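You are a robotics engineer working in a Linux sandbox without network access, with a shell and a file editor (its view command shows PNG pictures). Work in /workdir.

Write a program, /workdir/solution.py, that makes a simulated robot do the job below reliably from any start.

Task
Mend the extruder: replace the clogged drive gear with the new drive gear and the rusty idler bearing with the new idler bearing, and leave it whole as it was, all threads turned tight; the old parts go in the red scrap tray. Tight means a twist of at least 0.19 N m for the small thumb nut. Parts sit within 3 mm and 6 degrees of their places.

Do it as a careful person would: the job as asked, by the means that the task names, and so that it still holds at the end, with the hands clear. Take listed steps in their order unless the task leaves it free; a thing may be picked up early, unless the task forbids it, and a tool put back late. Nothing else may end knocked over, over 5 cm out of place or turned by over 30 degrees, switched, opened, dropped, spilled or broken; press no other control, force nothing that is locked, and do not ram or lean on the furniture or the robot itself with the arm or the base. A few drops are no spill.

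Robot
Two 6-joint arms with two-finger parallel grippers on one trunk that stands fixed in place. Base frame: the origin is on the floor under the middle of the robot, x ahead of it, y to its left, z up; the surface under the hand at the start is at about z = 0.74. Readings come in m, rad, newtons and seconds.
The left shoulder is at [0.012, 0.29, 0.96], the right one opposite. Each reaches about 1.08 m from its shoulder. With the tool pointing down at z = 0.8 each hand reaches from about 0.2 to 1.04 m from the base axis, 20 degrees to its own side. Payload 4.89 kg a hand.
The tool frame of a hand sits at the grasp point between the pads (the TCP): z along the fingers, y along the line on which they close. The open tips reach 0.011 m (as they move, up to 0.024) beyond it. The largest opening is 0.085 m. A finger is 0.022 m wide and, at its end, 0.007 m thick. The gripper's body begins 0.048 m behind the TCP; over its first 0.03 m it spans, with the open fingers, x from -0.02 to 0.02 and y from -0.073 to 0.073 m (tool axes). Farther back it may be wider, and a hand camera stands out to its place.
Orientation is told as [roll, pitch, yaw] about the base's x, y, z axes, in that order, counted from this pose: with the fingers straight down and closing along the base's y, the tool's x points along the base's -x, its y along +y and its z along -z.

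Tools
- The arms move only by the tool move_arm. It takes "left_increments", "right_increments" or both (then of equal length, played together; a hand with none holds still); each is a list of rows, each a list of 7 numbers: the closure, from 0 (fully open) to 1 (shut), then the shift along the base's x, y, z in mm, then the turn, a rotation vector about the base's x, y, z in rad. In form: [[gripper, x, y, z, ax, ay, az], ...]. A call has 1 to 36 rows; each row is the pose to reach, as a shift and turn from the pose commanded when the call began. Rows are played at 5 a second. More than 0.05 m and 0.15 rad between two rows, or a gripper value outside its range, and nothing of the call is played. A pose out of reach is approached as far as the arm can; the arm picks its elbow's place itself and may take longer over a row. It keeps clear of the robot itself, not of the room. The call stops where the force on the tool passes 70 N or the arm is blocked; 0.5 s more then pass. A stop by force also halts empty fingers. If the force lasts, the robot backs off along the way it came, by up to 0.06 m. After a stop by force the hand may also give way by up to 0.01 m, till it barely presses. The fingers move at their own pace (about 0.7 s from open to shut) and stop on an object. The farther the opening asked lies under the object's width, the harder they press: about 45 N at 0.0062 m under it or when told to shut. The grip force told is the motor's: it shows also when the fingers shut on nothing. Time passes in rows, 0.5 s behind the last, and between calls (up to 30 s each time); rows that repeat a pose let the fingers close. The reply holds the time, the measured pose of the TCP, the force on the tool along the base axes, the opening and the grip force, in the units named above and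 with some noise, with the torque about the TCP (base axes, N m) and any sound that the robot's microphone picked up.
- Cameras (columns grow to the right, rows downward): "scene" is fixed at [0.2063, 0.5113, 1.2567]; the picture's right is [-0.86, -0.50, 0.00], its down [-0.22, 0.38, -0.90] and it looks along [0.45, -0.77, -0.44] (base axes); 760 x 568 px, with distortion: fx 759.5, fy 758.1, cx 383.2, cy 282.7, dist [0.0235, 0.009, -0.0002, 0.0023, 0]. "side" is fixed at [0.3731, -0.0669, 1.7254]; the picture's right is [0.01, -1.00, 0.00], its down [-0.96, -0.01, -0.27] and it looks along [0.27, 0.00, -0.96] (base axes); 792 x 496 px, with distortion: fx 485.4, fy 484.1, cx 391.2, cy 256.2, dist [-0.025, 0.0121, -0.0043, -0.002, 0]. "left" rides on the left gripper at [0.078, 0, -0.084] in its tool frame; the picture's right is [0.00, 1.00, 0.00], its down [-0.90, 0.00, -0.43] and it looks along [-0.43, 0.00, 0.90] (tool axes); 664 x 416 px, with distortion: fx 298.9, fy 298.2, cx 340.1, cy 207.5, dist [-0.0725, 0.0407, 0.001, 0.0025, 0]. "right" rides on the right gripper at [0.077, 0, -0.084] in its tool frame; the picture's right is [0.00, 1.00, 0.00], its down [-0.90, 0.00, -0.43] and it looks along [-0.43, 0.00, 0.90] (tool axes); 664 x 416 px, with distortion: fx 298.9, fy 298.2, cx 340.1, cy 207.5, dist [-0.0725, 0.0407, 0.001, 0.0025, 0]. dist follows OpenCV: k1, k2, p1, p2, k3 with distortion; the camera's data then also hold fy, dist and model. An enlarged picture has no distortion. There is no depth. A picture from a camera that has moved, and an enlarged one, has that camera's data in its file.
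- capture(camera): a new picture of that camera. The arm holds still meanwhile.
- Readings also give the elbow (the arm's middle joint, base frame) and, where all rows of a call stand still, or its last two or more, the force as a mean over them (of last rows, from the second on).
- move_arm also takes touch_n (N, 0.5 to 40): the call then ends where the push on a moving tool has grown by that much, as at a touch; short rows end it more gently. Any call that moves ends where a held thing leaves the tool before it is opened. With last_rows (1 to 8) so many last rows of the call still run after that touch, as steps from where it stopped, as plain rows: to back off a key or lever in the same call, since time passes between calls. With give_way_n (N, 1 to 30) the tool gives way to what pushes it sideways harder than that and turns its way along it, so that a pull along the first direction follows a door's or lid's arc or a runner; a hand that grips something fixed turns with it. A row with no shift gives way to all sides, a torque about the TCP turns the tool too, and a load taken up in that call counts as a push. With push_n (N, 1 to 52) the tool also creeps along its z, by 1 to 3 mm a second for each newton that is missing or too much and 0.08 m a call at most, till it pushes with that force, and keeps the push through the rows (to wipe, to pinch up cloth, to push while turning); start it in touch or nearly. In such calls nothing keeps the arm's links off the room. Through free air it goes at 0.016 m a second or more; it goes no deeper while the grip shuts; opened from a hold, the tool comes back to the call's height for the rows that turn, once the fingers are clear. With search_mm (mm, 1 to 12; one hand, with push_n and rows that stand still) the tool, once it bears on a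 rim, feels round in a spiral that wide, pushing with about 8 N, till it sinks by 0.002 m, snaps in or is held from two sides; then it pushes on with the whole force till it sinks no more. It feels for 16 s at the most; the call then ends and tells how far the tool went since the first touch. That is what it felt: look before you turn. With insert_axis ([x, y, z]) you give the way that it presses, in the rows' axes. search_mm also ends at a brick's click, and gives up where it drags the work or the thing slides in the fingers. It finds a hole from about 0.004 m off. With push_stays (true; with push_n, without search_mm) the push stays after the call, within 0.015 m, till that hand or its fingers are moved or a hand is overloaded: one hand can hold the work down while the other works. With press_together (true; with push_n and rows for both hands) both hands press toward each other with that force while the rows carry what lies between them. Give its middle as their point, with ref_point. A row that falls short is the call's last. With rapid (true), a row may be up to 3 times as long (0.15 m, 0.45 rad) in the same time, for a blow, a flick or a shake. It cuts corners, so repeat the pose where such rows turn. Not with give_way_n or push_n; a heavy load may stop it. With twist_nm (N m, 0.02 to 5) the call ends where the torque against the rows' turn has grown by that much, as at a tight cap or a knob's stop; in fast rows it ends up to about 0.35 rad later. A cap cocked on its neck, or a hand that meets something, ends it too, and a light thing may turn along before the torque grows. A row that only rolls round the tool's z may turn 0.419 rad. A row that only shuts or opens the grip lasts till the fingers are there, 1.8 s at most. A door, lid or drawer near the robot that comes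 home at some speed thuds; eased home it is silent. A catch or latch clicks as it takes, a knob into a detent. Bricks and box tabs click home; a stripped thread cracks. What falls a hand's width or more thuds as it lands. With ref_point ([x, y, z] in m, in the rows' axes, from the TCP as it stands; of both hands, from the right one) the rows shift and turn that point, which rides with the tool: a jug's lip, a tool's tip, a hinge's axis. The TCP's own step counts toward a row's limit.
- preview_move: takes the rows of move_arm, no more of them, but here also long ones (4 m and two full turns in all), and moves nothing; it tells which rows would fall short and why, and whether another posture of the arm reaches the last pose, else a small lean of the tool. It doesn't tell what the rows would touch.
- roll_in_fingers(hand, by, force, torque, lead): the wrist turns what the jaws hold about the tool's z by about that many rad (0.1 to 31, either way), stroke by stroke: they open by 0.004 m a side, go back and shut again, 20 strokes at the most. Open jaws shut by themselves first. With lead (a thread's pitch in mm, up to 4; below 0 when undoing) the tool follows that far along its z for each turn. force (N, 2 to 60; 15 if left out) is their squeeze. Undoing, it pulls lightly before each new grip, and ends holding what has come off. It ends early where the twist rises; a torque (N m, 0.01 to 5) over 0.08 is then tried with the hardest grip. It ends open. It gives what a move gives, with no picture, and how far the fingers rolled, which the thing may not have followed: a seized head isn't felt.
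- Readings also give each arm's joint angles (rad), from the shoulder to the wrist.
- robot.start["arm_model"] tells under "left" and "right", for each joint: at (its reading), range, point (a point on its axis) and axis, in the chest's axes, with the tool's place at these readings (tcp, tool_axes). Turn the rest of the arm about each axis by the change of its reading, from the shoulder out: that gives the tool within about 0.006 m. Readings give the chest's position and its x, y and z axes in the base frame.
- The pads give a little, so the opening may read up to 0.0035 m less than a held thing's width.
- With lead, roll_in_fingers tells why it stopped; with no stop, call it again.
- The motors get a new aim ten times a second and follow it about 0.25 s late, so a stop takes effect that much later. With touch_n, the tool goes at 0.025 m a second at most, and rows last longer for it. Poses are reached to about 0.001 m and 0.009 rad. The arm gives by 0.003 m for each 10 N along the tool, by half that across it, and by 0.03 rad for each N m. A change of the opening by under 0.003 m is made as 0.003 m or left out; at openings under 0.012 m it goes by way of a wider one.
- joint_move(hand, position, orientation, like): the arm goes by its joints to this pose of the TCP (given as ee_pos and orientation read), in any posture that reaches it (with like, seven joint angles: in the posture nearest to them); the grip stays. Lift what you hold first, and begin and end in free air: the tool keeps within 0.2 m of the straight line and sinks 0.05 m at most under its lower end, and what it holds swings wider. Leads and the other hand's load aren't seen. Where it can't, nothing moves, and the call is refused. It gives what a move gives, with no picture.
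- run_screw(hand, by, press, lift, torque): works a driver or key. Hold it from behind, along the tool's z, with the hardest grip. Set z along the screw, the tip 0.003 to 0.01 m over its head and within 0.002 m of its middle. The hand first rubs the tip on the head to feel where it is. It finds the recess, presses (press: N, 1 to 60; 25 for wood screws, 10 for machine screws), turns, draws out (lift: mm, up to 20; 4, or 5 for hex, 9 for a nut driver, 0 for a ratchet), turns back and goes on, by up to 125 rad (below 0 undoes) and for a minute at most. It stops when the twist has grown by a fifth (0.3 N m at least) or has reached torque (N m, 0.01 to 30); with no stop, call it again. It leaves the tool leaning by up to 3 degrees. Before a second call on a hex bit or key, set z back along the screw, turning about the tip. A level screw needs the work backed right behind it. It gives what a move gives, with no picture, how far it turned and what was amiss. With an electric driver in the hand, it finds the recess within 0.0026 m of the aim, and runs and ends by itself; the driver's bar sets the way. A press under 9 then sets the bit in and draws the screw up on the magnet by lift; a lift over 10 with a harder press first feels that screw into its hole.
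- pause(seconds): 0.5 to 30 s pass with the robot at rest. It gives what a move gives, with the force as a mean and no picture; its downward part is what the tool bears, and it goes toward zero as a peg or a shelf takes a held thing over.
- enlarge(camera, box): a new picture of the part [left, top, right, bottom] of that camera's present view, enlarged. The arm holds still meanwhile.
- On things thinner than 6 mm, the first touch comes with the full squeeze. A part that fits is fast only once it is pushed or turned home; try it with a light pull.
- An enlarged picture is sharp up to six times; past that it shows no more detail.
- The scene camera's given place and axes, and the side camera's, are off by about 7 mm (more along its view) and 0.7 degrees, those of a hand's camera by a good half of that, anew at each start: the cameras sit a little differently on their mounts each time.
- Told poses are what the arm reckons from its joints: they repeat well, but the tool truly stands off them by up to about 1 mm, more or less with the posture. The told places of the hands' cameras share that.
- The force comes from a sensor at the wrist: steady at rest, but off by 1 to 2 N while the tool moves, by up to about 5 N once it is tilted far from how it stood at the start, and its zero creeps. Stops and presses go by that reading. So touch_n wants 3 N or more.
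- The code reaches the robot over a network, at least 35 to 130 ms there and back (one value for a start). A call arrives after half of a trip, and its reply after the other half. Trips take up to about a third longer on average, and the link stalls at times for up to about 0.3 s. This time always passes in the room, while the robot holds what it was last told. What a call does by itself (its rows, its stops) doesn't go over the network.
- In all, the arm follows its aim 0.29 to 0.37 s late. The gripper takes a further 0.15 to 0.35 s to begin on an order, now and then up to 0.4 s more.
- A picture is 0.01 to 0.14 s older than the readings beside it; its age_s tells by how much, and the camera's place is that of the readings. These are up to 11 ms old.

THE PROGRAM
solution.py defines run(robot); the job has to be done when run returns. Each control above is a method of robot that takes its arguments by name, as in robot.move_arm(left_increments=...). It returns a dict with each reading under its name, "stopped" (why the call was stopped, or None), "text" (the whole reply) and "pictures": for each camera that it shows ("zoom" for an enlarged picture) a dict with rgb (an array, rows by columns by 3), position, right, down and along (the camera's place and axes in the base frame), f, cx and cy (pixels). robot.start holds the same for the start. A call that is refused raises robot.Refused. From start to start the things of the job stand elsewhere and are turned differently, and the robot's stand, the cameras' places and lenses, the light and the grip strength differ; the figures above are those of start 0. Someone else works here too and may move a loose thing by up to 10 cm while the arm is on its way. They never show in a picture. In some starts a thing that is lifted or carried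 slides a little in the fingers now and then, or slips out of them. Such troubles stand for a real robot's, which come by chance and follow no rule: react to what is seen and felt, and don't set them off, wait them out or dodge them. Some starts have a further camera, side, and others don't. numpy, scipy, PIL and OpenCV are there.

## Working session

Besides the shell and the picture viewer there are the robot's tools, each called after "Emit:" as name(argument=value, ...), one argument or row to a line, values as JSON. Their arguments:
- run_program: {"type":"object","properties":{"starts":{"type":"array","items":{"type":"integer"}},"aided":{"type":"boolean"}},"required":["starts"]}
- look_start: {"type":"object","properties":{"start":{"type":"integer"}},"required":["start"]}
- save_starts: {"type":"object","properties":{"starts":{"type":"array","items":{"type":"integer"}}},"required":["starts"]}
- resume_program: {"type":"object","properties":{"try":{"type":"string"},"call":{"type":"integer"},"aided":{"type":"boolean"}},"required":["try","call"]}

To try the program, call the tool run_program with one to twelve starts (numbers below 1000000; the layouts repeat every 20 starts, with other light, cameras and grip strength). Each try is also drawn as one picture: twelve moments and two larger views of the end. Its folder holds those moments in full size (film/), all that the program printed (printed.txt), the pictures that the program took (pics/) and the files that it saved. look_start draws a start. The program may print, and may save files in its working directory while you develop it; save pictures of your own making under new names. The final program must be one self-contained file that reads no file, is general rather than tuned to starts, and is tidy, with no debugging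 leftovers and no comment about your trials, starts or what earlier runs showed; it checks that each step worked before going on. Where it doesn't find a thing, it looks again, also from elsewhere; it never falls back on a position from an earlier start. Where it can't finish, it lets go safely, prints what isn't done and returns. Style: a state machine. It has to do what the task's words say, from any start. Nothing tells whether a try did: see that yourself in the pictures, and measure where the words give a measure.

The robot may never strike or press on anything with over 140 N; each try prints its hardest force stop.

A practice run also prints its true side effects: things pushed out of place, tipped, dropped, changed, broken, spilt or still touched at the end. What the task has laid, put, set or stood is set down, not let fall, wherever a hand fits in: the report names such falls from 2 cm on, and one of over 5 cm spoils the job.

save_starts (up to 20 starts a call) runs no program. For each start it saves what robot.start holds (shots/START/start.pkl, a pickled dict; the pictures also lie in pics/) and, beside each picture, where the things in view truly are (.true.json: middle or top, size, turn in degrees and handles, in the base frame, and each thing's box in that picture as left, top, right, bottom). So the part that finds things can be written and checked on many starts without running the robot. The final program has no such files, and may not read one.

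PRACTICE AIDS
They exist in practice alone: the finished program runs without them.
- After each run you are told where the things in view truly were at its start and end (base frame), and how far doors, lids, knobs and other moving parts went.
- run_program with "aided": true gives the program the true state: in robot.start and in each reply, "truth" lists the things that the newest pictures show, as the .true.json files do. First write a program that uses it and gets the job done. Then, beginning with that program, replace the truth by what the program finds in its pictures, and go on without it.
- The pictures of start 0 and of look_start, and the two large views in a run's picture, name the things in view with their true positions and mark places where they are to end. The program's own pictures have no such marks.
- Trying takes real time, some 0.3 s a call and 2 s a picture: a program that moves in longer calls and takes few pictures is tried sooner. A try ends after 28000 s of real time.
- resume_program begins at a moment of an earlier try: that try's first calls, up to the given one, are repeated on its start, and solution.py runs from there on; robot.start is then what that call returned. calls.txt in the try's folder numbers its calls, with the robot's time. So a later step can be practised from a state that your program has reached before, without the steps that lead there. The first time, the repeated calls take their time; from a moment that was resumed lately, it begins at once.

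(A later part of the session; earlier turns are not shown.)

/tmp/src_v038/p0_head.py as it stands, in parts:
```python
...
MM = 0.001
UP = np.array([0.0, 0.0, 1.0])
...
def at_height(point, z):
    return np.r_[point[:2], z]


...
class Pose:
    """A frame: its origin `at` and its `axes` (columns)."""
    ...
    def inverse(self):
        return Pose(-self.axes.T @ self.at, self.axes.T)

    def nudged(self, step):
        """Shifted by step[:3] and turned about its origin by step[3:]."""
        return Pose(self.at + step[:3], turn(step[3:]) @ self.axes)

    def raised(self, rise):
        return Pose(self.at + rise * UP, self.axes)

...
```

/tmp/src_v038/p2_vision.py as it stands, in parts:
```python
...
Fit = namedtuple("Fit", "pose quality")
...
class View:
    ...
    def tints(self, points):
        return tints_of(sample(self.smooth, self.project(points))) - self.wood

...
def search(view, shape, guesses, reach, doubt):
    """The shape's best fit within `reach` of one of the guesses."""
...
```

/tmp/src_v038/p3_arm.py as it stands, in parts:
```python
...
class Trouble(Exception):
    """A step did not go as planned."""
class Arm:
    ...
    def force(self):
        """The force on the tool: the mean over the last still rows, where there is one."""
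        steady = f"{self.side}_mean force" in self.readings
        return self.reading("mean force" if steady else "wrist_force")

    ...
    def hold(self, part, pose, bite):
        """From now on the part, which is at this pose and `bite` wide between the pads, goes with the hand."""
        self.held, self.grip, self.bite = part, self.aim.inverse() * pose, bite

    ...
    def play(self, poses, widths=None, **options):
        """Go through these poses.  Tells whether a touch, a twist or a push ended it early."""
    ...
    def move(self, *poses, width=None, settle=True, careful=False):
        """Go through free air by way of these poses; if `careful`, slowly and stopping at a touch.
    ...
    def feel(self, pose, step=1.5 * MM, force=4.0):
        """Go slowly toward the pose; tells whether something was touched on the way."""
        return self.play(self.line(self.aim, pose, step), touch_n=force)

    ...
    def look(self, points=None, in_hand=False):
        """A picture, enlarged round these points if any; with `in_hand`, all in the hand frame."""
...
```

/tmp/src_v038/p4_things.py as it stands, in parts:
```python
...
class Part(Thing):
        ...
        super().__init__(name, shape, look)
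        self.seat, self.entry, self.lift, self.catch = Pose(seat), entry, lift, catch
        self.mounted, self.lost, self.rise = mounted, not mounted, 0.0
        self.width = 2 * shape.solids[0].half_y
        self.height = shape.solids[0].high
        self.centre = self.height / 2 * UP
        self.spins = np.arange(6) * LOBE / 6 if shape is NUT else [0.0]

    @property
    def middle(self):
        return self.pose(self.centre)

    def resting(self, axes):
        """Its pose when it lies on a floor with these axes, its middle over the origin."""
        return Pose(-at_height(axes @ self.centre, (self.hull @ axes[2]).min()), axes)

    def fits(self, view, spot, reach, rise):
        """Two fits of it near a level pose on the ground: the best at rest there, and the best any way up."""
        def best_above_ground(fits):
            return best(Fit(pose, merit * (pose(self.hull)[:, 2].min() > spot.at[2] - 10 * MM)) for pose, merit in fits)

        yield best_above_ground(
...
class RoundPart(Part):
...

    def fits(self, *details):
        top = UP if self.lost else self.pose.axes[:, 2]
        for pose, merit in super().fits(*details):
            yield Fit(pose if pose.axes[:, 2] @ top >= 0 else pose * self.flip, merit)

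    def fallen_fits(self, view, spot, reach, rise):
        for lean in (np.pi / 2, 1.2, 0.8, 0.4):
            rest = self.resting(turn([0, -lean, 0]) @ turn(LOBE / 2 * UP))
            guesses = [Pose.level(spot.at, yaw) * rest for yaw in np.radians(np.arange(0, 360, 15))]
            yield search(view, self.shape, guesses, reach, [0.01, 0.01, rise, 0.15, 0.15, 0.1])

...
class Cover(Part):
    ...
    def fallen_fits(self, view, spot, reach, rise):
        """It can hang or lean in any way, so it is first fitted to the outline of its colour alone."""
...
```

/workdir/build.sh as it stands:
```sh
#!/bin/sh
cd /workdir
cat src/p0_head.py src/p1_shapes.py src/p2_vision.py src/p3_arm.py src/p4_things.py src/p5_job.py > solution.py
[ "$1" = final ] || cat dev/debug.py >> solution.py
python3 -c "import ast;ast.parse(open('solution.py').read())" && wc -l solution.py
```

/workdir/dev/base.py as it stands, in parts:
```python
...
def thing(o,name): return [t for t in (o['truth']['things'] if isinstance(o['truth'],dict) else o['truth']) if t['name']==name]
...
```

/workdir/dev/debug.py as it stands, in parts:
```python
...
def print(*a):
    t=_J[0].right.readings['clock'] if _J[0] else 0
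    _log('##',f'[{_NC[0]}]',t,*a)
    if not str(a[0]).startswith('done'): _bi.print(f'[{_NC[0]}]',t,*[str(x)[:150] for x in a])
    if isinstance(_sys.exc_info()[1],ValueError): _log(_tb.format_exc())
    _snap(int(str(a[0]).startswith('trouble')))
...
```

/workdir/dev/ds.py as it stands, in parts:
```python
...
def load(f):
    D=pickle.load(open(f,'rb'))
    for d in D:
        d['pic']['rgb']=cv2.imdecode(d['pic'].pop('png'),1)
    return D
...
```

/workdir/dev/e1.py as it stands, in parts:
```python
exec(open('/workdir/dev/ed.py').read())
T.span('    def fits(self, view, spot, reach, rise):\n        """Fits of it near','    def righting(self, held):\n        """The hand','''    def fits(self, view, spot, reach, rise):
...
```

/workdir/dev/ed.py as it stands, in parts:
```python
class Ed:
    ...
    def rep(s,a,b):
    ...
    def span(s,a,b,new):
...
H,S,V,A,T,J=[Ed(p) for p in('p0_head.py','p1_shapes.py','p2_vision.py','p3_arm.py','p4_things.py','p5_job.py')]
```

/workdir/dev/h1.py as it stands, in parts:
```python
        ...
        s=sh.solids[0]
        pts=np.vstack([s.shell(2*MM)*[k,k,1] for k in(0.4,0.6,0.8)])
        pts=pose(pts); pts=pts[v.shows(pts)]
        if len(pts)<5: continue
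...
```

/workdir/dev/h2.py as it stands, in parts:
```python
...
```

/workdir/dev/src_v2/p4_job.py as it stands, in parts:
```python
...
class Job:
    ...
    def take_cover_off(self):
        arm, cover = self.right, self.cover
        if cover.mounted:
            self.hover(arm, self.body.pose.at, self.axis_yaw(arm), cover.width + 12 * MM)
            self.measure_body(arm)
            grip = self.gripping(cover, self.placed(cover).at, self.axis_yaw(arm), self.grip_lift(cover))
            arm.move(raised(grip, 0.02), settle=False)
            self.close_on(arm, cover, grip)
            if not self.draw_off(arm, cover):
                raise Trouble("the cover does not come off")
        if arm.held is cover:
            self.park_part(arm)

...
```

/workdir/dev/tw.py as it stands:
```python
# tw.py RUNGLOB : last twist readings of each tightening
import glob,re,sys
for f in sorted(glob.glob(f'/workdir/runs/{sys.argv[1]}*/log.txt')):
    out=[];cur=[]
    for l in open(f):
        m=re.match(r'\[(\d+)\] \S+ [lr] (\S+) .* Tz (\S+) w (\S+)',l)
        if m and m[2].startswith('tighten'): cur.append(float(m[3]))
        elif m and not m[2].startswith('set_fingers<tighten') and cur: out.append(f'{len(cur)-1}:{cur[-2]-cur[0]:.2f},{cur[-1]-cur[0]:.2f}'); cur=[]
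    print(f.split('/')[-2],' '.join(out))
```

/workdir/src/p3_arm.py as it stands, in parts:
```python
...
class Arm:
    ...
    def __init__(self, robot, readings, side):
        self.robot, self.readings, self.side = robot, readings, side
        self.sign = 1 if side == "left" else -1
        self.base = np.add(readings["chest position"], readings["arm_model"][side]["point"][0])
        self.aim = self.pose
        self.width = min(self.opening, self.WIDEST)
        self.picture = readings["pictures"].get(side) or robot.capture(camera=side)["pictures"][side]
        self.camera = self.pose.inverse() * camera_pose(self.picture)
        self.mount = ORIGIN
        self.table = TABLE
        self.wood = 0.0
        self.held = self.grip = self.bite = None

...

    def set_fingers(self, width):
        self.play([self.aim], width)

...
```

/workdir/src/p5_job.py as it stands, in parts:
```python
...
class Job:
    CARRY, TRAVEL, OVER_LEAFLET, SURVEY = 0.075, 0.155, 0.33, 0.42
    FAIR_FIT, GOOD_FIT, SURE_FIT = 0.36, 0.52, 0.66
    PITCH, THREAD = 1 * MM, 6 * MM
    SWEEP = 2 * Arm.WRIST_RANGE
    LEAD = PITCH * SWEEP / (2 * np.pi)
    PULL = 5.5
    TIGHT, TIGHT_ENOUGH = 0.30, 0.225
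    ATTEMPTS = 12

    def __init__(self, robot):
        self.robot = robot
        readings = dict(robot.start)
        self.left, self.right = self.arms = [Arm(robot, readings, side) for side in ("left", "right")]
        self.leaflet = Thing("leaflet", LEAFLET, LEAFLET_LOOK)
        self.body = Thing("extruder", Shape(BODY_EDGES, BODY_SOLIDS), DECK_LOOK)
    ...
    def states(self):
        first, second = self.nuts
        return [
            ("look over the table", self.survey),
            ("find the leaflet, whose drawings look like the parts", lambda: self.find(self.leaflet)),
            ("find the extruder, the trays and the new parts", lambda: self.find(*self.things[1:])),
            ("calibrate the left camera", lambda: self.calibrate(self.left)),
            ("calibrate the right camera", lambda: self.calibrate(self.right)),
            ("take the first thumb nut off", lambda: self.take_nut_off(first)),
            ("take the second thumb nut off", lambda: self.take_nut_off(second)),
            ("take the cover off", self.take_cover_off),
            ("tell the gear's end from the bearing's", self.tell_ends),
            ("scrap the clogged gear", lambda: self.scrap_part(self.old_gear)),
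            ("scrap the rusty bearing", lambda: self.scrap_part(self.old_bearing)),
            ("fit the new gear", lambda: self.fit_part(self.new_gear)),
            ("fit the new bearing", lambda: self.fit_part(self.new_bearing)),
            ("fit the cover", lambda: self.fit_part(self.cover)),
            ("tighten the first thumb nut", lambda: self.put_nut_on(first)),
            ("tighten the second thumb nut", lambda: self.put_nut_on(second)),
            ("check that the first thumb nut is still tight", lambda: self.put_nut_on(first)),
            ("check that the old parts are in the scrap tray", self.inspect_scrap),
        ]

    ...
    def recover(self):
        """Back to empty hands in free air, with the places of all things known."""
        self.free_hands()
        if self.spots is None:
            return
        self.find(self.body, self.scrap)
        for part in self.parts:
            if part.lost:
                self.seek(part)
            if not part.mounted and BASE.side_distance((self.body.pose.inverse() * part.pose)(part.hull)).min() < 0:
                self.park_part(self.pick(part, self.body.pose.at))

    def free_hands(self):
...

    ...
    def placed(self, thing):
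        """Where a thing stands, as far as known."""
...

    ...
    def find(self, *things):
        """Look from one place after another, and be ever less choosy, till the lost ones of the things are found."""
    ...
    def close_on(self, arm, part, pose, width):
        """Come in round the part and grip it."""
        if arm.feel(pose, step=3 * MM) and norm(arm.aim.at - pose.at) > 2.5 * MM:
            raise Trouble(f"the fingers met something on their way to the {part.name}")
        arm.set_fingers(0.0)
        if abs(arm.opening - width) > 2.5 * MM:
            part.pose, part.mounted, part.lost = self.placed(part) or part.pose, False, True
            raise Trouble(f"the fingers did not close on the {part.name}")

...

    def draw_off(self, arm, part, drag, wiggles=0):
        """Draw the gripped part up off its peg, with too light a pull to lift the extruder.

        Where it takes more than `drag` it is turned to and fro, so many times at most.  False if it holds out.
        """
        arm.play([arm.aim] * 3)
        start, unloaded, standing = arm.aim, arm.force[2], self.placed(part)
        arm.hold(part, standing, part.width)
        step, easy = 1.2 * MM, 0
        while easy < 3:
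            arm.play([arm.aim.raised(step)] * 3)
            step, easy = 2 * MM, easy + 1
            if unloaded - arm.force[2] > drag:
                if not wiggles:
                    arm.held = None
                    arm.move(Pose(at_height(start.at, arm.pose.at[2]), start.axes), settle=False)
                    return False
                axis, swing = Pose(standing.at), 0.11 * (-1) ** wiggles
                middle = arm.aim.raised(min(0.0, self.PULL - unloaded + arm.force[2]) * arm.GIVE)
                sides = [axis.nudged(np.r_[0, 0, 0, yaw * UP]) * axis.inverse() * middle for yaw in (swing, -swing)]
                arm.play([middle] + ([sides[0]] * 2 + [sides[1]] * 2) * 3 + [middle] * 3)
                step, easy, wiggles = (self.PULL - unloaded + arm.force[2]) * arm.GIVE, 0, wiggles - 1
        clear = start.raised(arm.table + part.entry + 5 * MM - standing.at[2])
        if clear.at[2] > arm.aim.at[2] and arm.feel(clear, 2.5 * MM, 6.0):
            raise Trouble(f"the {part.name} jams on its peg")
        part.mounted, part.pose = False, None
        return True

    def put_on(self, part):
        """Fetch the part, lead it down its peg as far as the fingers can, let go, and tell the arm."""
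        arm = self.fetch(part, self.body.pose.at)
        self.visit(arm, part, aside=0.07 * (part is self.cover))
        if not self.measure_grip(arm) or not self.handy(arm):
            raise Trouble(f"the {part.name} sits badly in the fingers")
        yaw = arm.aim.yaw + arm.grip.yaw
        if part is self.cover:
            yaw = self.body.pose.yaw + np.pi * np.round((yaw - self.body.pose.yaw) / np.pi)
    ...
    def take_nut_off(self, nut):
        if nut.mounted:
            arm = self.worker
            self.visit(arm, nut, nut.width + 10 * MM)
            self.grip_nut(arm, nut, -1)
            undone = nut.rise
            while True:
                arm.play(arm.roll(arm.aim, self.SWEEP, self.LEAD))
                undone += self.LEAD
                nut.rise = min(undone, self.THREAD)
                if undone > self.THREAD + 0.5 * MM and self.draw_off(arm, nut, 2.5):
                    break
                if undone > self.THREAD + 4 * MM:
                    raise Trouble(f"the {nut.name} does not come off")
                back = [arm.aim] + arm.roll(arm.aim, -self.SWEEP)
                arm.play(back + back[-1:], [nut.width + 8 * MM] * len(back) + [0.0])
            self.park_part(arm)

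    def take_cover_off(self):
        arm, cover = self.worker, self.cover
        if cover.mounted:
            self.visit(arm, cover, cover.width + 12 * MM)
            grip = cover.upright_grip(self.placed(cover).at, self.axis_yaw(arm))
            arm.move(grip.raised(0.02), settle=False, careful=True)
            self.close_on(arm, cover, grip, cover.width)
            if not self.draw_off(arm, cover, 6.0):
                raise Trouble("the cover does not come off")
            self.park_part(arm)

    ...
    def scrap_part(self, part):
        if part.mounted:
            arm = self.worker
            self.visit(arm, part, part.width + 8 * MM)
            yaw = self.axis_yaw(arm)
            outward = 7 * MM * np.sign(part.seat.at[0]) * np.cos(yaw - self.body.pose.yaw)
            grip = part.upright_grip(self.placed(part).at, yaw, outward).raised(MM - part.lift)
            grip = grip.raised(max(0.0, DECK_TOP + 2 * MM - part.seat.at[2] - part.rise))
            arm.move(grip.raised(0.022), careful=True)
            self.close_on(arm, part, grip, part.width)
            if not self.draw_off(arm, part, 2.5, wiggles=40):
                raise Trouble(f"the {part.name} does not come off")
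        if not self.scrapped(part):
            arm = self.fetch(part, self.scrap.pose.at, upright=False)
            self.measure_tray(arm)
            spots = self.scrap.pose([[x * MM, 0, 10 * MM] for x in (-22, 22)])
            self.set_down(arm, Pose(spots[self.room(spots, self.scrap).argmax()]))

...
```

```bash
cd /workdir; python3 - <<'E'
import glob,re
for key in('draw_off<take_cover_off','draw_off<take_nut_off'):
    out=[]
    for f in sorted(glob.glob('runs/03[048]*/log.txt')+glob.glob('runs/02[2-7]*/log.txt')):
        z=[float(re.search(r'F \[[^,]*,[^,]*, ([^\]]*)\]',l).group(1)) for l in open(f) if ' '+key in l and ' F [' in l]
        if z: out.append((min(z),max(z)))
    print(key,sorted(o[0] for o in out),max(o[1] for o in out))
z=[]
for f in sorted(glob.glob('runs/03[48]*/log.txt')):
    z.append([float(re.search(r'F \[[^,]*,[^,]*, ([^\]]*)\]',l).group(1)) for l in open(f) if ' feel<close_on<' in l and ' F [' in l and 'pick' not in l])
print([(min(a),max(a)) for a in z])
E
```

```text
draw_off<take_cover_off [-1.6, -1.6, -1.4, -1.4, -1.2, -1.2, -1.0, -1.0, -1.0, -0.9, -0.9, -0.9, -0.9, -0.9, -0.9, -0.8, -0.8, -0.8, -0.8, -0.8, -0.8, -0.7, -0.7, -0.7, -0.7, -0.6, -0.6, -0.6, -0.6, -0.5, -0.5, -0.5, -0.5, -0.4, -0.4, -0.4, -0.4, -0.4, -0.4, -0.3, -0.3, -0.3, -0.3, -0.2, -0.2, -0.2, -0.1, -0.1, -0.0, 0.0, 0.0, 0.1, 0.1, 0.1, 0.1, 0.1, 0.2, 0.2, 0.2, 0.3] 1.8
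draw_off<take_nut_off [-1.8, -1.8, -1.6, -1.6, -1.3, -1.3, -1.3, -1.3, -1.2, -1.2, -1.2, -1.2, -1.2, -1.2, -1.0, -1.0, -1.0, -1.0, -0.9, -0.9, -0.8, -0.8, -0.8, -0.8, -0.8, -0.7, -0.7, -0.7, -0.7, -0.6, -0.6, -0.6, -0.6, -0.6, -0.6, -0.6, -0.6, -0.5, -0.5, -0.5, -0.5, -0.5, -0.5, -0.4, -0.4, -0.3, -0.3, -0.3, -0.3, -0.2, -0.2, -0.2, -0.1, -0.1, -0.1, -0.1, -0.0, 0.0, 0.0, 0.3] 1.1
[(-0.1, 0.6), (0.0, 0.7), (0.1, 1.4), (-0.4, 0.3), (0.0, 1.1), (0.1, 1.4), (0.0, 0.8), (0.0, 1.4), (0.5, 1.1), (0.0, 0.7), (0.2, 1.5), (-0.5, 0.8), (-0.3, 1.0), (-0.5, 0.3), (0.2, 0.6), (-0.9, 0.4), (0.0, 0.7), (-0.3, 1.1), (0.3, 0.7), (-0.2, 0.5), (-0.3, 0.5), (-0.2, 0.7), (-0.5, 0.5), (-0.1, 0.8)]
```

```bash
cd /workdir; cat > /tmp/e.py <<'E'
exec(open('/workdir/dev/ed.py').read())
# order of states
J.rep('''            ("find the extruder, the trays and the new parts", lambda: self.find(*self.things[1:])),
''','''            ("find the extruder", lambda: self.find(self.body)),
''')
J.rep('''            ("take the first thumb nut off",''','''            ("find the trays and the new parts", lambda: self.find(*self.things)),
            ("take the first thumb nut off",''')
J.rep('''        """Back to empty hands in free air, with the places of all things known."""
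        self.free_hands()
        if self.spots is None:
            return
        self.find(self.body, self.scrap)
        for part in self.parts:
            if part.lost:
''','''        """Back to empty hands in free air, with all that has gone astray found again."""
        self.free_hands()
        self.find(*[thing for thing in (self.body, self.scrap) if thing.pose])
        for part in [part for part in self.parts if part.pose]:
            if part.lost:
''')
J.rep('self.find(*self.things))','self.find(*self.things[2:]))')
# draw_off
J.span('    def draw_off(self','    def put_on(self','''    def draw_off(self, arm, part, wiggles=0):
        """Draw the gripped part up off its peg, with too light a pull to lift the extruder.

        Where it drags it is turned to and fro, so many times at most.  False if it holds out.
        """
        start, standing = arm.aim, self.placed(part)
        clear = start.raised(arm.table + part.entry + 5 * MM - standing.at[2])
        arm.hold(part, standing, part.width)
        step, easy = 1.2 * MM, 0
        while easy < 3 and arm.pose.at[2] < clear.at[2]:
            arm.play([arm.aim.raised(step)] * 3)
            easy += 1
            if arm.pull > self.DRAG:
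                if not wiggles:
                    arm.held = None
                    arm.move(Pose(at_height(start.at, arm.pose.at[2]), start.axes), settle=False)
                    return False
                axis, swing = Pose(standing.at), 0.11 * (-1) ** wiggles
                middle = arm.aim.raised(min(0.0, self.PULL - arm.pull) * arm.GIVE)
                sides = [axis.nudged(np.r_[0, 0, 0, yaw * UP]) * axis.inverse() * middle for yaw in (swing, -swing)]
                arm.play([middle] + ([sides[0]] * 2 + [sides[1]] * 2) * 3 + [middle] * 3)
                easy, wiggles = 0, wiggles - 1
            step = (self.PULL - arm.pull) * arm.GIVE
        if clear.at[2] > arm.aim.at[2] and arm.feel(clear, 2.5 * MM, 6.0):
            raise Trouble(f"the {part.name} jams on its peg")
        part.mounted, part.pose = False, None
        return True

''')
J.rep('    PULL = 5.5\n','    DRAG, PULL = 3.0, 5.5\n')
J.rep('self.draw_off(arm, nut, 2.5)','self.draw_off(arm, nut)')
J.rep('self.draw_off(arm, cover, 6.0)','self.draw_off(arm, cover)')
J.rep('self.draw_off(arm, part, 2.5, wiggles=40)','self.draw_off(arm, part, wiggles=40)')
J.rep('''        """Come in round the part and grip it."""
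''','''        """Come in round the part and grip it."""
        arm.tare()
''')
A.rep('''        self.wood = 0.0
''','''        self.wood = self.unloaded = 0.0
''')
A.rep('''    @property
    def slipped(self):''','''    @property
    def pull(self):
        return self.unloaded - self.force[2]

    @property
    def slipped(self):''')
A.rep('''    def set_fingers(self, width):''','''    def tare(self):
        """Note what the force reads while the hand bears nothing."""
        self.play([self.aim] * 3)
        self.unloaded = self.force[2]

    def set_fingers(self, width):''')
# tint check
T.span('    def fits(self, *details):','    def fallen_fits(self, view, spot, reach, rise):\n        for lean','''    def fits(self, view, *details):
        """The outlines of round parts are much alike, so a fit also has to be about as yellow as it should be."""
        top = UP if self.lost else self.pose.axes[:, 2]
        for pose, merit in super().fits(view, *details):
            yellowness = np.median(view.tints(pose(self.hull * [0.6, 0.6, 1]))[:, 1])
            tinted = np.ptp(np.clip([yellowness, self.look.tints[0][1]], -0.6, 0.6)) < 0.6
            yield Fit(pose if pose.axes[:, 2] @ top >= 0 else pose * self.flip, merit * tinted)

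''')
E
cat dev/ed.py; python3 /tmp/e.py && ./build.sh && python3 dev/names.py | grep -v "unused local"; sed -n '/def fits(self, view, \*details)/,/def grips/p' src/p4_things.py
```

```text
class Ed:
    def __init__(s,p): s.p='/workdir/src/'+p; s.s=open(s.p).read()
    def rep(s,a,b):
        assert s.s.count(a)==1,(s.s.count(a),a); s.s=s.s.replace(a,b); s.save()
    def span(s,a,b,new):
        assert s.s.count(a)==1,(s.s.count(a),a); i=s.s.index(a); j=s.s.index(b,i+1); s.s=s.s[:i]+new+s.s[j:]; s.save()
    def save(s): open(s.p,'w').write(s.s)
H,S,V,A,T,J=[Ed(p) for p in('p0_head.py','p1_shapes.py','p2_vision.py','p3_arm.py','p4_things.py','p5_job.py')]
1889 solution.py
unused globals set()
unused attrs {'PITCH'}
unknown attrs {'low', 'half_x', 'y', 'half_y', 'high', 'corner', 'x', '_replace'}
long []
    def fits(self, view, *details):
        """The outlines of round parts are much alike, so a fit also has to be about as yellow as it should be."""
        top = UP if self.lost else self.pose.axes[:, 2]
        for pose, merit in super().fits(view, *details):
            yellowness = np.median(view.tints(pose(self.hull * [0.6, 0.6, 1]))[:, 1])
            tinted = np.ptp(np.clip([yellowness, self.look.tints[0][1]], -0.6, 0.6)) < 0.6
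            yield Fit(pose if pose.axes[:, 2] @ top >= 0 else pose * self.flip, merit * tinted)

    def fallen_fits(self, view, spot, reach, rise):
        for lean in (np.pi / 2, 1.2, 0.8, 0.4):
            rest = self.resting(turn([0, -lean, 0]) @ turn(LOBE / 2 * UP))
            guesses = [Pose.level(spot.at, yaw) * rest for yaw in np.radians(np.arange(0, 360, 15))]
            yield search(view, self.shape, guesses, reach, [0.01, 0.01, rise, 0.15, 0.15, 0.1])

    def grips(self, ground):
```

```bash
cd /workdir; sed -e 's/pts=np.vstack(\[s.shell(2\*MM)\*\[k,k,1\] for k in(0.4,0.6,0.8)\])/pts=s.shell(8*MM)*[.6,.6,1]/; s/pts=pose(pts); pts=pts\[v.shows(pts)\]/pts=pose(pts)/' dev/h1.py > dev/h1b.py; python3 dev/h1b.py; python3 dev/h2.py;  python3 - <<'E'
import pickle,numpy as np
rows=pickle.load(open('/tmp/tints.pkl','rb'))
for nm in('GEAR','BEARING','NUT'):
    y=np.array([r[7][1] for r in rows if r[2]==nm and r[3]>.66 and 'look_at_peg' not in r[4]]); print(nm,np.histogram(y,np.arange(-1,1.01,.1))[0])
E
```

```text
1278
GEAR [  0   0   0   4   0   0   0   2   2  78   1   0   1   0   0  19 157   2
   3  14]
BEARING [  0   6 149  11   1  17   0  14  47   0   0   0   0   0   0   0   0   0
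   0   0]
NUT [ 0  0  0  0  0  0  0  0  0  0  0  0  0  0  0  0  1  5  1 12]
```

Emit:
run_program(
  starts=[333,334,335,336,337,338,339,340,341,342,343,344],
)

```text
start 333: the program ran to its end; ended at 892 s after 403 calls; force stops 0; side effects: none; picture: runs/039_start333/film.png
truly, at the start (base frame, m): extruder body middle [0.649, -0.019, 0.787], turned -62.0 degrees; new drive gear middle [0.588, 0.256, 0.751], turned -149.0 degrees; new idler bearing middle [0.729, 0.113, 0.745], turned -176.0 degrees; extruder cover middle [0.649, -0.019, 0.807], turned -62.0 degrees; small thumb nut middle [0.631, 0.014, 0.826], turned -62.0 degrees; small thumb nut middle [0.666, -0.052, 0.826], turned -62.0 degrees; clogged drive gear middle [0.643, -0.009, 0.801], turned -62.0 degrees; rusty idler bearing middle [0.654, -0.029, 0.801], turned -62.0 degrees; red scrap tray top [0.675, -0.216, 0.744], turned -112.0 degrees; scrap tray middle [0.675, -0.216, 0.752], turned -112.0 degrees; extruder spares tray middle [0.644, 0.273, 0.744], turned -95.0 degrees; leaflet middle [0.913, 0.015, 0.873], turned -93.0 degrees
truly, at the end (base frame, m): extruder body middle [0.649, -0.02, 0.787], turned -62.0 degrees; new drive gear middle [0.644, -0.01, 0.801], turned 152.0 degrees; new idler bearing middle [0.655, -0.03, 0.801], turned 121.0 degrees; extruder cover middle [0.649, -0.02, 0.807], turned -62.0 degrees; small thumb nut middle [0.632, 0.012, 0.826], turned 156.0 degrees; small thumb nut middle [0.666, -0.053, 0.826], turned -166.0 degrees; clogged drive gear middle [0.666, -0.236, 0.751], turned 0.0 degrees; rusty idler bearing middle [0.683, -0.196, 0.749], turned 0.0 degrees; red scrap tray top [0.675, -0.216, 0.744], turned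 -112.0 degrees; extruder spares tray middle [0.644, 0.273, 0.744], turned -95.0 degrees
real 1199 cpu 42 pics 77

start 334: the program ran to its end; ended at 897 s after 397 calls; force stops 0; side effects: none; picture: runs/039_start334/film.png
truly, at the start (base frame, m): extruder body middle [0.575, 0.081, 0.787], turned -105.0 degrees; new drive gear middle [0.455, 0.262, 0.747], turned 68.0 degrees; new idler bearing middle [0.7, 0.036, 0.745], turned 116.0 degrees; extruder cover middle [0.575, 0.081, 0.807], turned -105.0 degrees; small thumb nut middle [0.585, 0.117, 0.826], turned -105.0 degrees; small thumb nut middle [0.566, 0.045, 0.826], turned -105.0 degrees; clogged drive gear middle [0.578, 0.092, 0.801], turned -105.0 degrees; rusty idler bearing middle [0.573, 0.07, 0.801], turned -105.0 degrees; red scrap tray top [0.606, -0.137, 0.744], turned -112.0 degrees; scrap tray middle [0.606, -0.137, 0.752], turned -112.0 degrees; extruder spares tray middle [0.636, 0.304, 0.744], turned -92.0 degrees; leaflet middle [0.888, 0.088, 0.873], turned -92.0 degrees
truly, at the end (base frame, m): extruder body middle [0.575, 0.081, 0.787], turned -105.0 degrees; new drive gear middle [0.578, 0.092, 0.801], turned 121.0 degrees; new idler bearing middle [0.572, 0.071, 0.801], turned -169.0 degrees; extruder cover middle [0.575, 0.081, 0.807], turned -105.0 degrees; small thumb nut middle [0.585, 0.117, 0.826], turned 152.0 degrees; small thumb nut middle [0.566, 0.046, 0.826], turned 115.0 degrees; clogged drive gear middle [0.598, -0.157, 0.751], turned 180.0 degrees; rusty idler bearing middle [0.615, -0.117, 0.749], turned 175.0 degrees; red scrap tray top [0.606, -0.137, 0.744], turned -112.0 degrees; extruder spares tray middle [0.636, 0.304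, 0.744], turned -92.0 degrees
real 1162 cpu 25 pics 70

start 335: the program ran to its end; ended at 947 s after 411 calls; force stops 0; side effects: none; picture: runs/039_start335/film.png
truly, at the start (base frame, m): extruder body middle [0.605, -0.113, 0.787], turned -97.0 degrees; new drive gear middle [0.754, 0.057, 0.747], turned 49.0 degrees; new idler bearing middle [0.497, 0.015, 0.745], turned 57.0 degrees; extruder cover middle [0.605, -0.113, 0.807], turned -97.0 degrees; small thumb nut middle [0.61, -0.076, 0.826], turned -97.0 degrees; small thumb nut middle [0.6, -0.15, 0.826], turned -97.0 degrees; clogged drive gear middle [0.607, -0.102, 0.801], turned -97.0 degrees; rusty idler bearing middle [0.604, -0.124, 0.801], turned -97.0 degrees; red scrap tray top [0.746, -0.274, 0.744], turned -84.0 degrees; extruder spares tray middle [0.725, 0.19, 0.744], turned -90.0 degrees; scrap tray middle [0.746, -0.274, 0.752], turned -84.0 degrees; leaflet middle [0.962, -0.055, 0.873], turned -79.0 degrees
truly, at the end (base frame, m): extruder body middle [0.605, -0.115, 0.787], turned -99.0 degrees; new drive gear middle [0.606, -0.104, 0.801], turned 27.0 degrees; new idler bearing middle [0.603, -0.126, 0.801], turned 138.0 degrees; extruder cover middle [0.604, -0.115, 0.807], turned -99.0 degrees; small thumb nut middle [0.611, -0.079, 0.826], turned 120.0 degrees; small thumb nut middle [0.599, -0.152, 0.826], turned 161.0 degrees; clogged drive gear middle [0.749, -0.296, 0.751], turned -180.0 degrees; rusty idler bearing middle [0.756, -0.261, 0.755], turned -117.0 degrees; red scrap tray top [0.746, -0.274, 0.744], turned -84.0 degrees
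[196] 467.5 trouble at 'scrap the rusty bearing': the rusty bearing slipped out of the right hand
[273] 649.6 trouble at 'tighten the first thumb nut': the first thumb nut is not where it was
real 1224 cpu 33 pics 78

start 336: the program ran to its end; ended at 891 s after 427 calls; force stops 0; side effects: none; picture: runs/039_start336/film.png
truly, at the start (base frame, m): extruder body middle [0.747, -0.022, 0.787], turned -112.0 degrees; new drive gear middle [0.673, 0.325, 0.751], turned 39.0 degrees; new idler bearing middle [0.718, 0.294, 0.749], turned 130.0 degrees; extruder cover middle [0.747, -0.022, 0.807], turned -112.0 degrees; small thumb nut middle [0.761, 0.013, 0.826], turned -112.0 degrees; small thumb nut middle [0.733, -0.056, 0.826], turned -112.0 degrees; clogged drive gear middle [0.752, -0.011, 0.801], turned -112.0 degrees; rusty idler bearing middle [0.743, -0.032, 0.801], turned -112.0 degrees; red scrap tray top [0.728, -0.24, 0.744], turned -112.0 degrees; scrap tray middle [0.728, -0.24, 0.752], turned -112.0 degrees; extruder spares tray middle [0.737, 0.249, 0.744], turned -82.0 degrees; leaflet middle [0.959, 0.036, 0.873], turned -85.0 degrees
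truly, at the end (base frame, m): extruder body middle [0.746, -0.02, 0.787], turned -115.0 degrees; new drive gear middle [0.751, -0.01, 0.801], turned 105.0 degrees; new idler bearing middle [0.742, -0.03, 0.801], turned -165.0 degrees; extruder cover middle [0.747, -0.02, 0.807], turned -115.0 degrees; small thumb nut middle [0.762, 0.014, 0.826], turned -122.0 degrees; small thumb nut middle [0.731, -0.054, 0.826], turned 145.0 degrees; clogged drive gear middle [0.719, -0.261, 0.751], turned 179.0 degrees; rusty idler bearing middle [0.737, -0.221, 0.749], turned 176.0 degrees; red scrap tray top [0.728, -0.24, 0.744], turned -112.0 degrees
[200] 445.2 trouble at 'scrap the rusty bearing': the rusty bearing slipped out of the right hand
[324] 704.1 trouble at 'tighten the first thumb nut': the first thumb nut does not come tight
real 1172 cpu 31 pics 79

start 337: the program ran to its end; ended at 878 s after 418 calls; force stops 0; side effects: none; picture: runs/039_start337/film.png
truly, at the start (base frame, m): extruder body middle [0.583, -0.157, 0.787], turned -61.0 degrees; new drive gear middle [0.768, -0.19, 0.747], turned 74.0 degrees; new idler bearing middle [0.724, -0.025, 0.745], turned 142.0 degrees; extruder cover middle [0.583, -0.157, 0.807], turned -61.0 degrees; small thumb nut middle [0.565, -0.124, 0.826], turned -61.0 degrees; small thumb nut middle [0.601, -0.189, 0.826], turned -61.0 degrees; clogged drive gear middle [0.578, -0.147, 0.801], turned -61.0 degrees; rusty idler bearing middle [0.588, -0.166, 0.801], turned -61.0 degrees; red scrap tray top [0.702, -0.359, 0.744], turned -94.0 degrees; scrap tray middle [0.702, -0.359, 0.752], turned -94.0 degrees; extruder spares tray middle [0.693, 0.164, 0.744], turned -82.0 degrees
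truly, at the end (base frame, m): extruder body middle [0.574, -0.161, 0.787], turned -78.0 degrees; new drive gear middle [0.572, -0.151, 0.801], turned -7.0 degrees; new idler bearing middle [0.576, -0.172, 0.801], turned 64.0 degrees; extruder cover middle [0.574, -0.162, 0.807], turned -77.0 degrees; small thumb nut middle [0.566, -0.125, 0.826], turned -131.0 degrees; small thumb nut middle [0.582, -0.198, 0.826], turned 136.0 degrees; clogged drive gear middle [0.701, -0.382, 0.751], turned 0.0 degrees; rusty idler bearing middle [0.704, -0.338, 0.749], turned 0.0 degrees; red scrap tray top [0.702, -0.359, 0.744], turned -94.0 degrees; scrap tray middle [0.702, -0.359, 0.752], turned -94.0 degrees
real 1220 cpu 39 pics 75

start 338: the program ran to its end; ended at 821 s after 383 calls; force stops 0; side effects: none; picture: runs/039_start338/film.png
truly, at the start (base frame, m): extruder body middle [0.57, -0.077, 0.787], turned -83.0 degrees; new drive gear middle [0.749, 0.142, 0.747], turned 125.0 degrees; new idler bearing middle [0.693, 0.091, 0.745], turned 145.0 degrees; extruder cover middle [0.57, -0.077, 0.807], turned -83.0 degrees; small thumb nut middle [0.565, -0.04, 0.826], turned -83.0 degrees; small thumb nut middle [0.574, -0.114, 0.826], turned -83.0 degrees; clogged drive gear middle [0.569, -0.066, 0.801], turned -83.0 degrees; rusty idler bearing middle [0.571, -0.088, 0.801], turned -83.0 degrees; red scrap tray top [0.695, -0.276, 0.744], turned -92.0 degrees; scrap tray middle [0.695, -0.276, 0.752], turned -92.0 degrees; extruder spares tray middle [0.687, 0.28, 0.744], turned -97.0 degrees; leaflet middle [0.91, -0.001, 0.873], turned -86.0 degrees
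truly, at the end (base frame, m): extruder body middle [0.569, -0.076, 0.787], turned -85.0 degrees; new drive gear middle [0.568, -0.064, 0.801], turned 104.0 degrees; new idler bearing middle [0.57, -0.087, 0.801], turned 61.0 degrees; extruder cover middle [0.569, -0.076, 0.807], turned -85.0 degrees; small thumb nut middle [0.566, -0.039, 0.826], turned 176.0 degrees; small thumb nut middle [0.573, -0.112, 0.826], turned 175.0 degrees; clogged drive gear middle [0.694, -0.299, 0.751], turned -7.0 degrees; rusty idler bearing middle [0.695, -0.254, 0.749], turned 4.0 degrees; red scrap tray top [0.695, -0.276, 0.744], turned -92.0 degrees; extruder spares tray middle [0.687, 0.28, 0.744], turned -97.0 degrees; scrap tray middle [0.695, -0.276, 0.752], turned -92.0 degrees
real 1094 cpu 24 pics 70

start 339: the program ran to its end; ended at 895 s after 412 calls; force stops 0; side effects: none; picture: runs/039_start339/film.png
truly, at the start (base frame, m): extruder body middle [0.654, -0.026, 0.787], turned -63.0 degrees; new drive gear middle [0.499, 0.15, 0.747], turned 111.0 degrees; new idler bearing middle [0.722, 0.159, 0.745], turned -109.0 degrees; extruder cover middle [0.654, -0.026, 0.807], turned -63.0 degrees; small thumb nut middle [0.637, 0.007, 0.826], turned -63.0 degrees; small thumb nut middle [0.671, -0.059, 0.826], turned -63.0 degrees; clogged drive gear middle [0.649, -0.016, 0.801], turned -63.0 degrees; rusty idler bearing middle [0.659, -0.036, 0.801], turned -63.0 degrees; red scrap tray top [0.642, -0.226, 0.744], turned -100.0 degrees; extruder spares tray middle [0.682, 0.3, 0.744], turned -88.0 degrees; scrap tray middle [0.642, -0.226, 0.752], turned -100.0 degrees; leaflet middle [0.905, 0.033, 0.873], turned -98.0 degrees
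truly, at the end (base frame, m): extruder body middle [0.654, -0.026, 0.787], turned -63.0 degrees; new drive gear middle [0.649, -0.016, 0.801], turned 52.0 degrees; new idler bearing middle [0.659, -0.036, 0.801], turned -127.0 degrees; extruder cover middle [0.653, -0.026, 0.807], turned -63.0 degrees; small thumb nut middle [0.637, 0.007, 0.826], turned -117.0 degrees; small thumb nut middle [0.671, -0.059, 0.826], turned -162.0 degrees; clogged drive gear middle [0.638, -0.249, 0.751], turned 0.0 degrees; rusty idler bearing middle [0.65, -0.203, 0.749], turned 7.0 degrees; red scrap tray top [0.642, -0.226, 0.744], turned -100.0 degrees; extruder spares tray middle [0.682, 0.3, 0.744], turned -88.0 degrees; scrap tray middle [0.642, -0.226, 0.752], turned -100.0 degrees
[24] 38.6 trouble at 'calibrate the left camera': the views of the extruder do not agree
[205] 468.9 trouble at 'scrap the rusty bearing': the rusty bearing slipped out of the right hand
real 1185 cpu 60 pics 85

start 340: the program ran to its end; ended at 937 s after 420 calls; force stops 0; side effects: none; picture: runs/039_start340/film.png
truly, at the start (base frame, m): extruder body middle [0.549, -0.067, 0.787], turned -152.0 degrees; new drive gear middle [0.665, -0.197, 0.747], turned -149.0 degrees; new idler bearing middle [0.721, 0.106, 0.749], turned 66.0 degrees; extruder cover middle [0.549, -0.067, 0.807], turned -152.0 degrees; small thumb nut middle [0.582, -0.05, 0.826], turned -152.0 degrees; small thumb nut middle [0.516, -0.084, 0.826], turned -152.0 degrees; clogged drive gear middle [0.559, -0.062, 0.801], turned -152.0 degrees; rusty idler bearing middle [0.539, -0.072, 0.801], turned -152.0 degrees; red scrap tray top [0.69, -0.353, 0.744], turned -73.0 degrees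; extruder spares tray middle [0.668, 0.143, 0.744], turned -91.0 degrees; scrap tray middle [0.69, -0.353, 0.752], turned -73.0 degrees; leaflet middle [0.911, -0.074, 0.873], turned -80.0 degrees
truly, at the end (base frame, m): extruder body middle [0.55, -0.067, 0.787], turned -152.0 degrees; new drive gear middle [0.559, -0.062, 0.801], turned -119.0 degrees; new idler bearing middle [0.54, -0.072, 0.801], turned 93.0 degrees; extruder cover middle [0.549, -0.067, 0.807], turned -152.0 degrees; small thumb nut middle [0.582, -0.05, 0.826], turned 151.0 degrees; small thumb nut middle [0.517, -0.084, 0.826], turned 62.0 degrees; clogged drive gear middle [0.696, -0.374, 0.751], turned -180.0 degrees; rusty idler bearing middle [0.683, -0.332, 0.749], turned -180.0 degrees; red scrap tray top [0.69, -0.353, 0.744], turned -73.0 degrees; scrap tray middle [0.69, -0.353, 0.752], turned -73.0 degrees
[250] 572.3 trouble at 'fit the cover': the cover is not where it was
real 1224 cpu 36 pics 78

start 341: the program ran to its end; ended at 875 s after 404 calls; force stops 0; side effects: none; picture: runs/039_start341/film.png
truly, at the start (base frame, m): extruder body middle [0.543, -0.109, 0.787], turned -40.0 degrees; new drive gear middle [0.597, 0.295, 0.751], turned 151.0 degrees; new idler bearing middle [0.568, 0.046, 0.745], turned -31.0 degrees; extruder cover middle [0.543, -0.109, 0.807], turned -40.0 degrees; small thumb nut middle [0.515, -0.085, 0.826], turned -40.0 degrees; small thumb nut middle [0.572, -0.132, 0.826], turned -40.0 degrees; clogged drive gear middle [0.535, -0.102, 0.801], turned -40.0 degrees; rusty idler bearing middle [0.552, -0.116, 0.801], turned -40.0 degrees; red scrap tray top [0.643, -0.321, 0.744], turned -93.0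 degrees; scrap tray middle [0.643, -0.321, 0.752], turned -93.0 degrees; extruder spares tray middle [0.612, 0.215, 0.744], turned -102.0 degrees; leaflet middle [0.837, -0.023, 0.873], turned -93.0 degrees
truly, at the end (base frame, m): extruder body middle [0.542, -0.109, 0.787], turned -37.0 degrees; new drive gear middle [0.534, -0.102, 0.801], turned 115.0 degrees; new idler bearing middle [0.551, -0.116, 0.801], turned -68.0 degrees; extruder cover middle [0.543, -0.109, 0.807], turned -37.0 degrees; small thumb nut middle [0.513, -0.087, 0.826], turned 129.0 degrees; small thumb nut middle [0.572, -0.131, 0.826], turned -139.0 degrees; clogged drive gear middle [0.641, -0.343, 0.751], turned 0.0 degrees; rusty idler bearing middle [0.644, -0.3, 0.749], turned 0.0 degrees; red scrap tray top [0.643, -0.321, 0.744], turned -93.0 degrees; scrap tray middle [0.643, -0.321, 0.752], turned -93.0 degrees; extruder spares tray middle [0.612, 0.215, 0.744], turned -102.0 degrees
real 1175 cpu 28 pics 71

start 342: the program ran to its end; ended at 834 s after 399 calls; force stops 0; side effects: none; picture: runs/039_start342/film.png
truly, at the start (base frame, m): extruder body middle [0.565, -0.022, 0.787], turned -60.0 degrees; new drive gear middle [0.723, 0.224, 0.751], turned 110.0 degrees; new idler bearing middle [0.659, 0.097, 0.745], turned 140.0 degrees; extruder cover middle [0.565, -0.022, 0.807], turned -60.0 degrees; small thumb nut middle [0.547, 0.01, 0.826], turned -60.0 degrees; small thumb nut middle [0.584, -0.054, 0.826], turned -60.0 degrees; clogged drive gear middle [0.56, -0.012, 0.801], turned -60.0 degrees; rusty idler bearing middle [0.571, -0.031, 0.801], turned -60.0 degrees; red scrap tray top [0.668, -0.257, 0.744], turned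 -82.0 degrees; scrap tray middle [0.668, -0.257, 0.752], turned -82.0 degrees; extruder spares tray middle [0.677, 0.264, 0.744], turned -90.0 degrees; leaflet middle [0.913, 0.001, 0.873], turned -103.0 degrees
truly, at the end (base frame, m): extruder body middle [0.561, -0.023, 0.787], turned -59.0 degrees; new drive gear middle [0.555, -0.014, 0.801], turned 52.0 degrees; new idler bearing middle [0.567, -0.033, 0.801], turned 82.0 degrees; extruder cover middle [0.56, -0.023, 0.807], turned -59.0 degrees; small thumb nut middle [0.541, 0.008, 0.826], turned -116.0 degrees; small thumb nut middle [0.58, -0.055, 0.826], turned -162.0 degrees; clogged drive gear middle [0.672, -0.279, 0.751], turned 0.0 degrees; rusty idler bearing middle [0.666, -0.236, 0.749], turned -5.0 degrees; red scrap tray top [0.668, -0.257, 0.744], turned -82.0 degrees; scrap tray middle [0.668, -0.257, 0.752], turned -82.0 degrees; extruder spares tray middle [0.677, 0.264, 0.744], turned -90.0 degrees
real 1117 cpu 30 pics 71

start 343: the program ran to its end; ended at 908 s after 407 calls; force stops 0; side effects: none; picture: runs/039_start343/film.png
truly, at the start (base frame, m): extruder body middle [0.581, 0.014, 0.787], turned -98.0 degrees; new drive gear middle [0.695, 0.042, 0.747], turned -169.0 degrees; new idler bearing middle [0.622, 0.291, 0.749], turned 53.0 degrees; extruder cover middle [0.581, 0.014, 0.807], turned -98.0 degrees; small thumb nut middle [0.587, 0.051, 0.826], turned -98.0 degrees; small thumb nut middle [0.576, -0.022, 0.826], turned -98.0 degrees; clogged drive gear middle [0.583, 0.025, 0.801], turned -98.0 degrees; rusty idler bearing middle [0.58, 0.003, 0.801], turned -98.0 degrees; red scrap tray top [0.655, -0.28, 0.744], turned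 -88.0 degrees; scrap tray middle [0.655, -0.28, 0.752], turned -88.0 degrees; extruder spares tray middle [0.644, 0.225, 0.744], turned -96.0 degrees; leaflet middle [0.887, 0.019, 0.873], turned -93.0 degrees
truly, at the end (base frame, m): extruder body middle [0.581, 0.014, 0.787], turned -98.0 degrees; new drive gear middle [0.582, 0.024, 0.801], turned -105.0 degrees; new idler bearing middle [0.579, 0.003, 0.801], turned 60.0 degrees; extruder cover middle [0.581, 0.014, 0.807], turned -98.0 degrees; small thumb nut middle [0.586, 0.05, 0.826], turned -108.0 degrees; small thumb nut middle [0.575, -0.023, 0.826], turned 114.0 degrees; clogged drive gear middle [0.655, -0.302, 0.751], turned 1.0 degrees; rusty idler bearing middle [0.654, -0.258, 0.749], turned 180.0 degrees; red scrap tray top [0.655, -0.28, 0.744], turned -88.0 degrees; scrap tray middle [0.655, -0.28, 0.752], turned -88.0 degrees; extruder spares tray middle [0.644, 0.225, 0.744], turned -96.0 degrees
real 1183 cpu 29 pics 70

start 344: the program ran to its end; ended at 1017 s after 442 calls; force stops 0; side effects: none; picture: runs/039_start344/film.png
truly, at the start (base frame, m): extruder body middle [0.484, -0.065, 0.787], turned -100.0 degrees; new drive gear middle [0.641, 0.071, 0.747], turned 13.0 degrees; new idler bearing middle [0.558, 0.048, 0.745], turned 156.0 degrees; extruder cover middle [0.484, -0.065, 0.807], turned -100.0 degrees; small thumb nut middle [0.49, -0.029, 0.826], turned -100.0 degrees; small thumb nut middle [0.477, -0.101, 0.826], turned -100.0 degrees; clogged drive gear middle [0.486, -0.054, 0.801], turned -100.0 degrees; rusty idler bearing middle [0.482, -0.076, 0.801], turned -100.0 degrees; red scrap tray top [0.619, -0.268, 0.744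], turned -97.0 degrees; scrap tray middle [0.619, -0.268, 0.752], turned -97.0 degrees; extruder spares tray middle [0.65, 0.227, 0.744], turned -77.0 degrees; leaflet middle [0.869, -0.066, 0.873], turned -91.0 degrees
truly, at the end (base frame, m): extruder body middle [0.486, -0.067, 0.787], turned -100.0 degrees; new drive gear middle [0.488, -0.056, 0.801], turned 118.0 degrees; new idler bearing middle [0.484, -0.078, 0.801], turned -125.0 degrees; extruder cover middle [0.486, -0.067, 0.807], turned -100.0 degrees; small thumb nut middle [0.493, -0.03, 0.826], turned -156.0 degrees; small thumb nut middle [0.48, -0.103, 0.826], turned 110.0 degrees; clogged drive gear middle [0.616, -0.29, 0.751], turned 0.0 degrees; rusty idler bearing middle [0.623, -0.246, 0.749], turned -179.0 degrees; red scrap tray top [0.619, -0.268, 0.744], turned -97.0 degrees; scrap tray middle [0.619, -0.268, 0.752], turned -97.0 degrees; extruder spares tray middle [0.65, 0.227, 0.744], turned -77.0 degrees
[230] 550.9 trouble at 'fit the new gear': the new gear is not where it was
real 1304 cpu 45 pics 85
```

```bash
cd /workdir; cp -r src /tmp/src_v039; cat dev/turn.py; python3 dev/turn.py 039 | cut -c1-200; python3 dev/tw.py 039 | cut -c1-160
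```

```text
import glob,re,sys
for f in sorted(sum([glob.glob(f'/workdir/runs/{a}*/log.txt') for a in sys.argv[1:]],[])):
    ys=[];st='';big=[];n=0;p=None
    for l in open(f):
        m=re.search(r'measure_body.* BODY q (\S+) \[(\S+), (\S+), .*rpy \[.*, (\S+)\]',l)
        if 'draw_off<scrap_part 15' in l: n+=1
        if l.startswith('##') and 'done' in l: st=l.split('done: ')[-1].strip()
        if m and float(m[1])>0.55:
            y=float(m[4]); q=(float(m[2]),float(m[3]))
            if ys:
                d=(y-ys[-1]+90)%180-90; s=((q[0]-p[0])**2+(q[1]-p[1])**2)**.5
                if abs(d)>2.5 or s>4: big.append(f'{d:.0f}deg {s:.0f}mm after [{st}]')
            ys.append(y); p=q
    if ys and big: print(f.split('/')[-2],f'total {(ys[-1]-ys[0]+90)%180-90:.0f}','wiggles',n,big)
039_start337 total -17 wiggles 0 ['-15deg 9mm after [tighten the first thumb nut]']
039_start333 9:0.37,0.32 5:0.35,0.33 1:0.00,0.39
039_start334 1:0.00,0.34 4:0.32,0.41 1:0.00,0.35
039_start335 1:0.00,0.35 7:0.38,0.34 1:0.00,0.35
039_start336 6:0.33,0.30 8:0.28,0.31 4:0.27,0.35
039_start337 3:0.37,0.33 16:0.17,0.20 5:0.31,0.34 3:0.33,0.31
039_start338 4:0.29,0.31 4:0.32,0.35 4:0.29,0.35
039_start339 1:0.00,0.34 7:0.32,0.37 1:0.00,0.34
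039_start340 5:0.28,0.32 8:0.32,0.36 3:0.31,0.31
039_start341 10:0.30,0.34 4:0.27,0.36 1:0.00,0.39
039_start342 9:0.35,0.34 7:0.30,0.39 1:0.00,0.44
039_start343 6:0.29,0.32 8:0.30,0.41 1:0.00,0.35
039_start344 1:0.00,0.37 8:0.28,0.37 1:0.00,0.42
```

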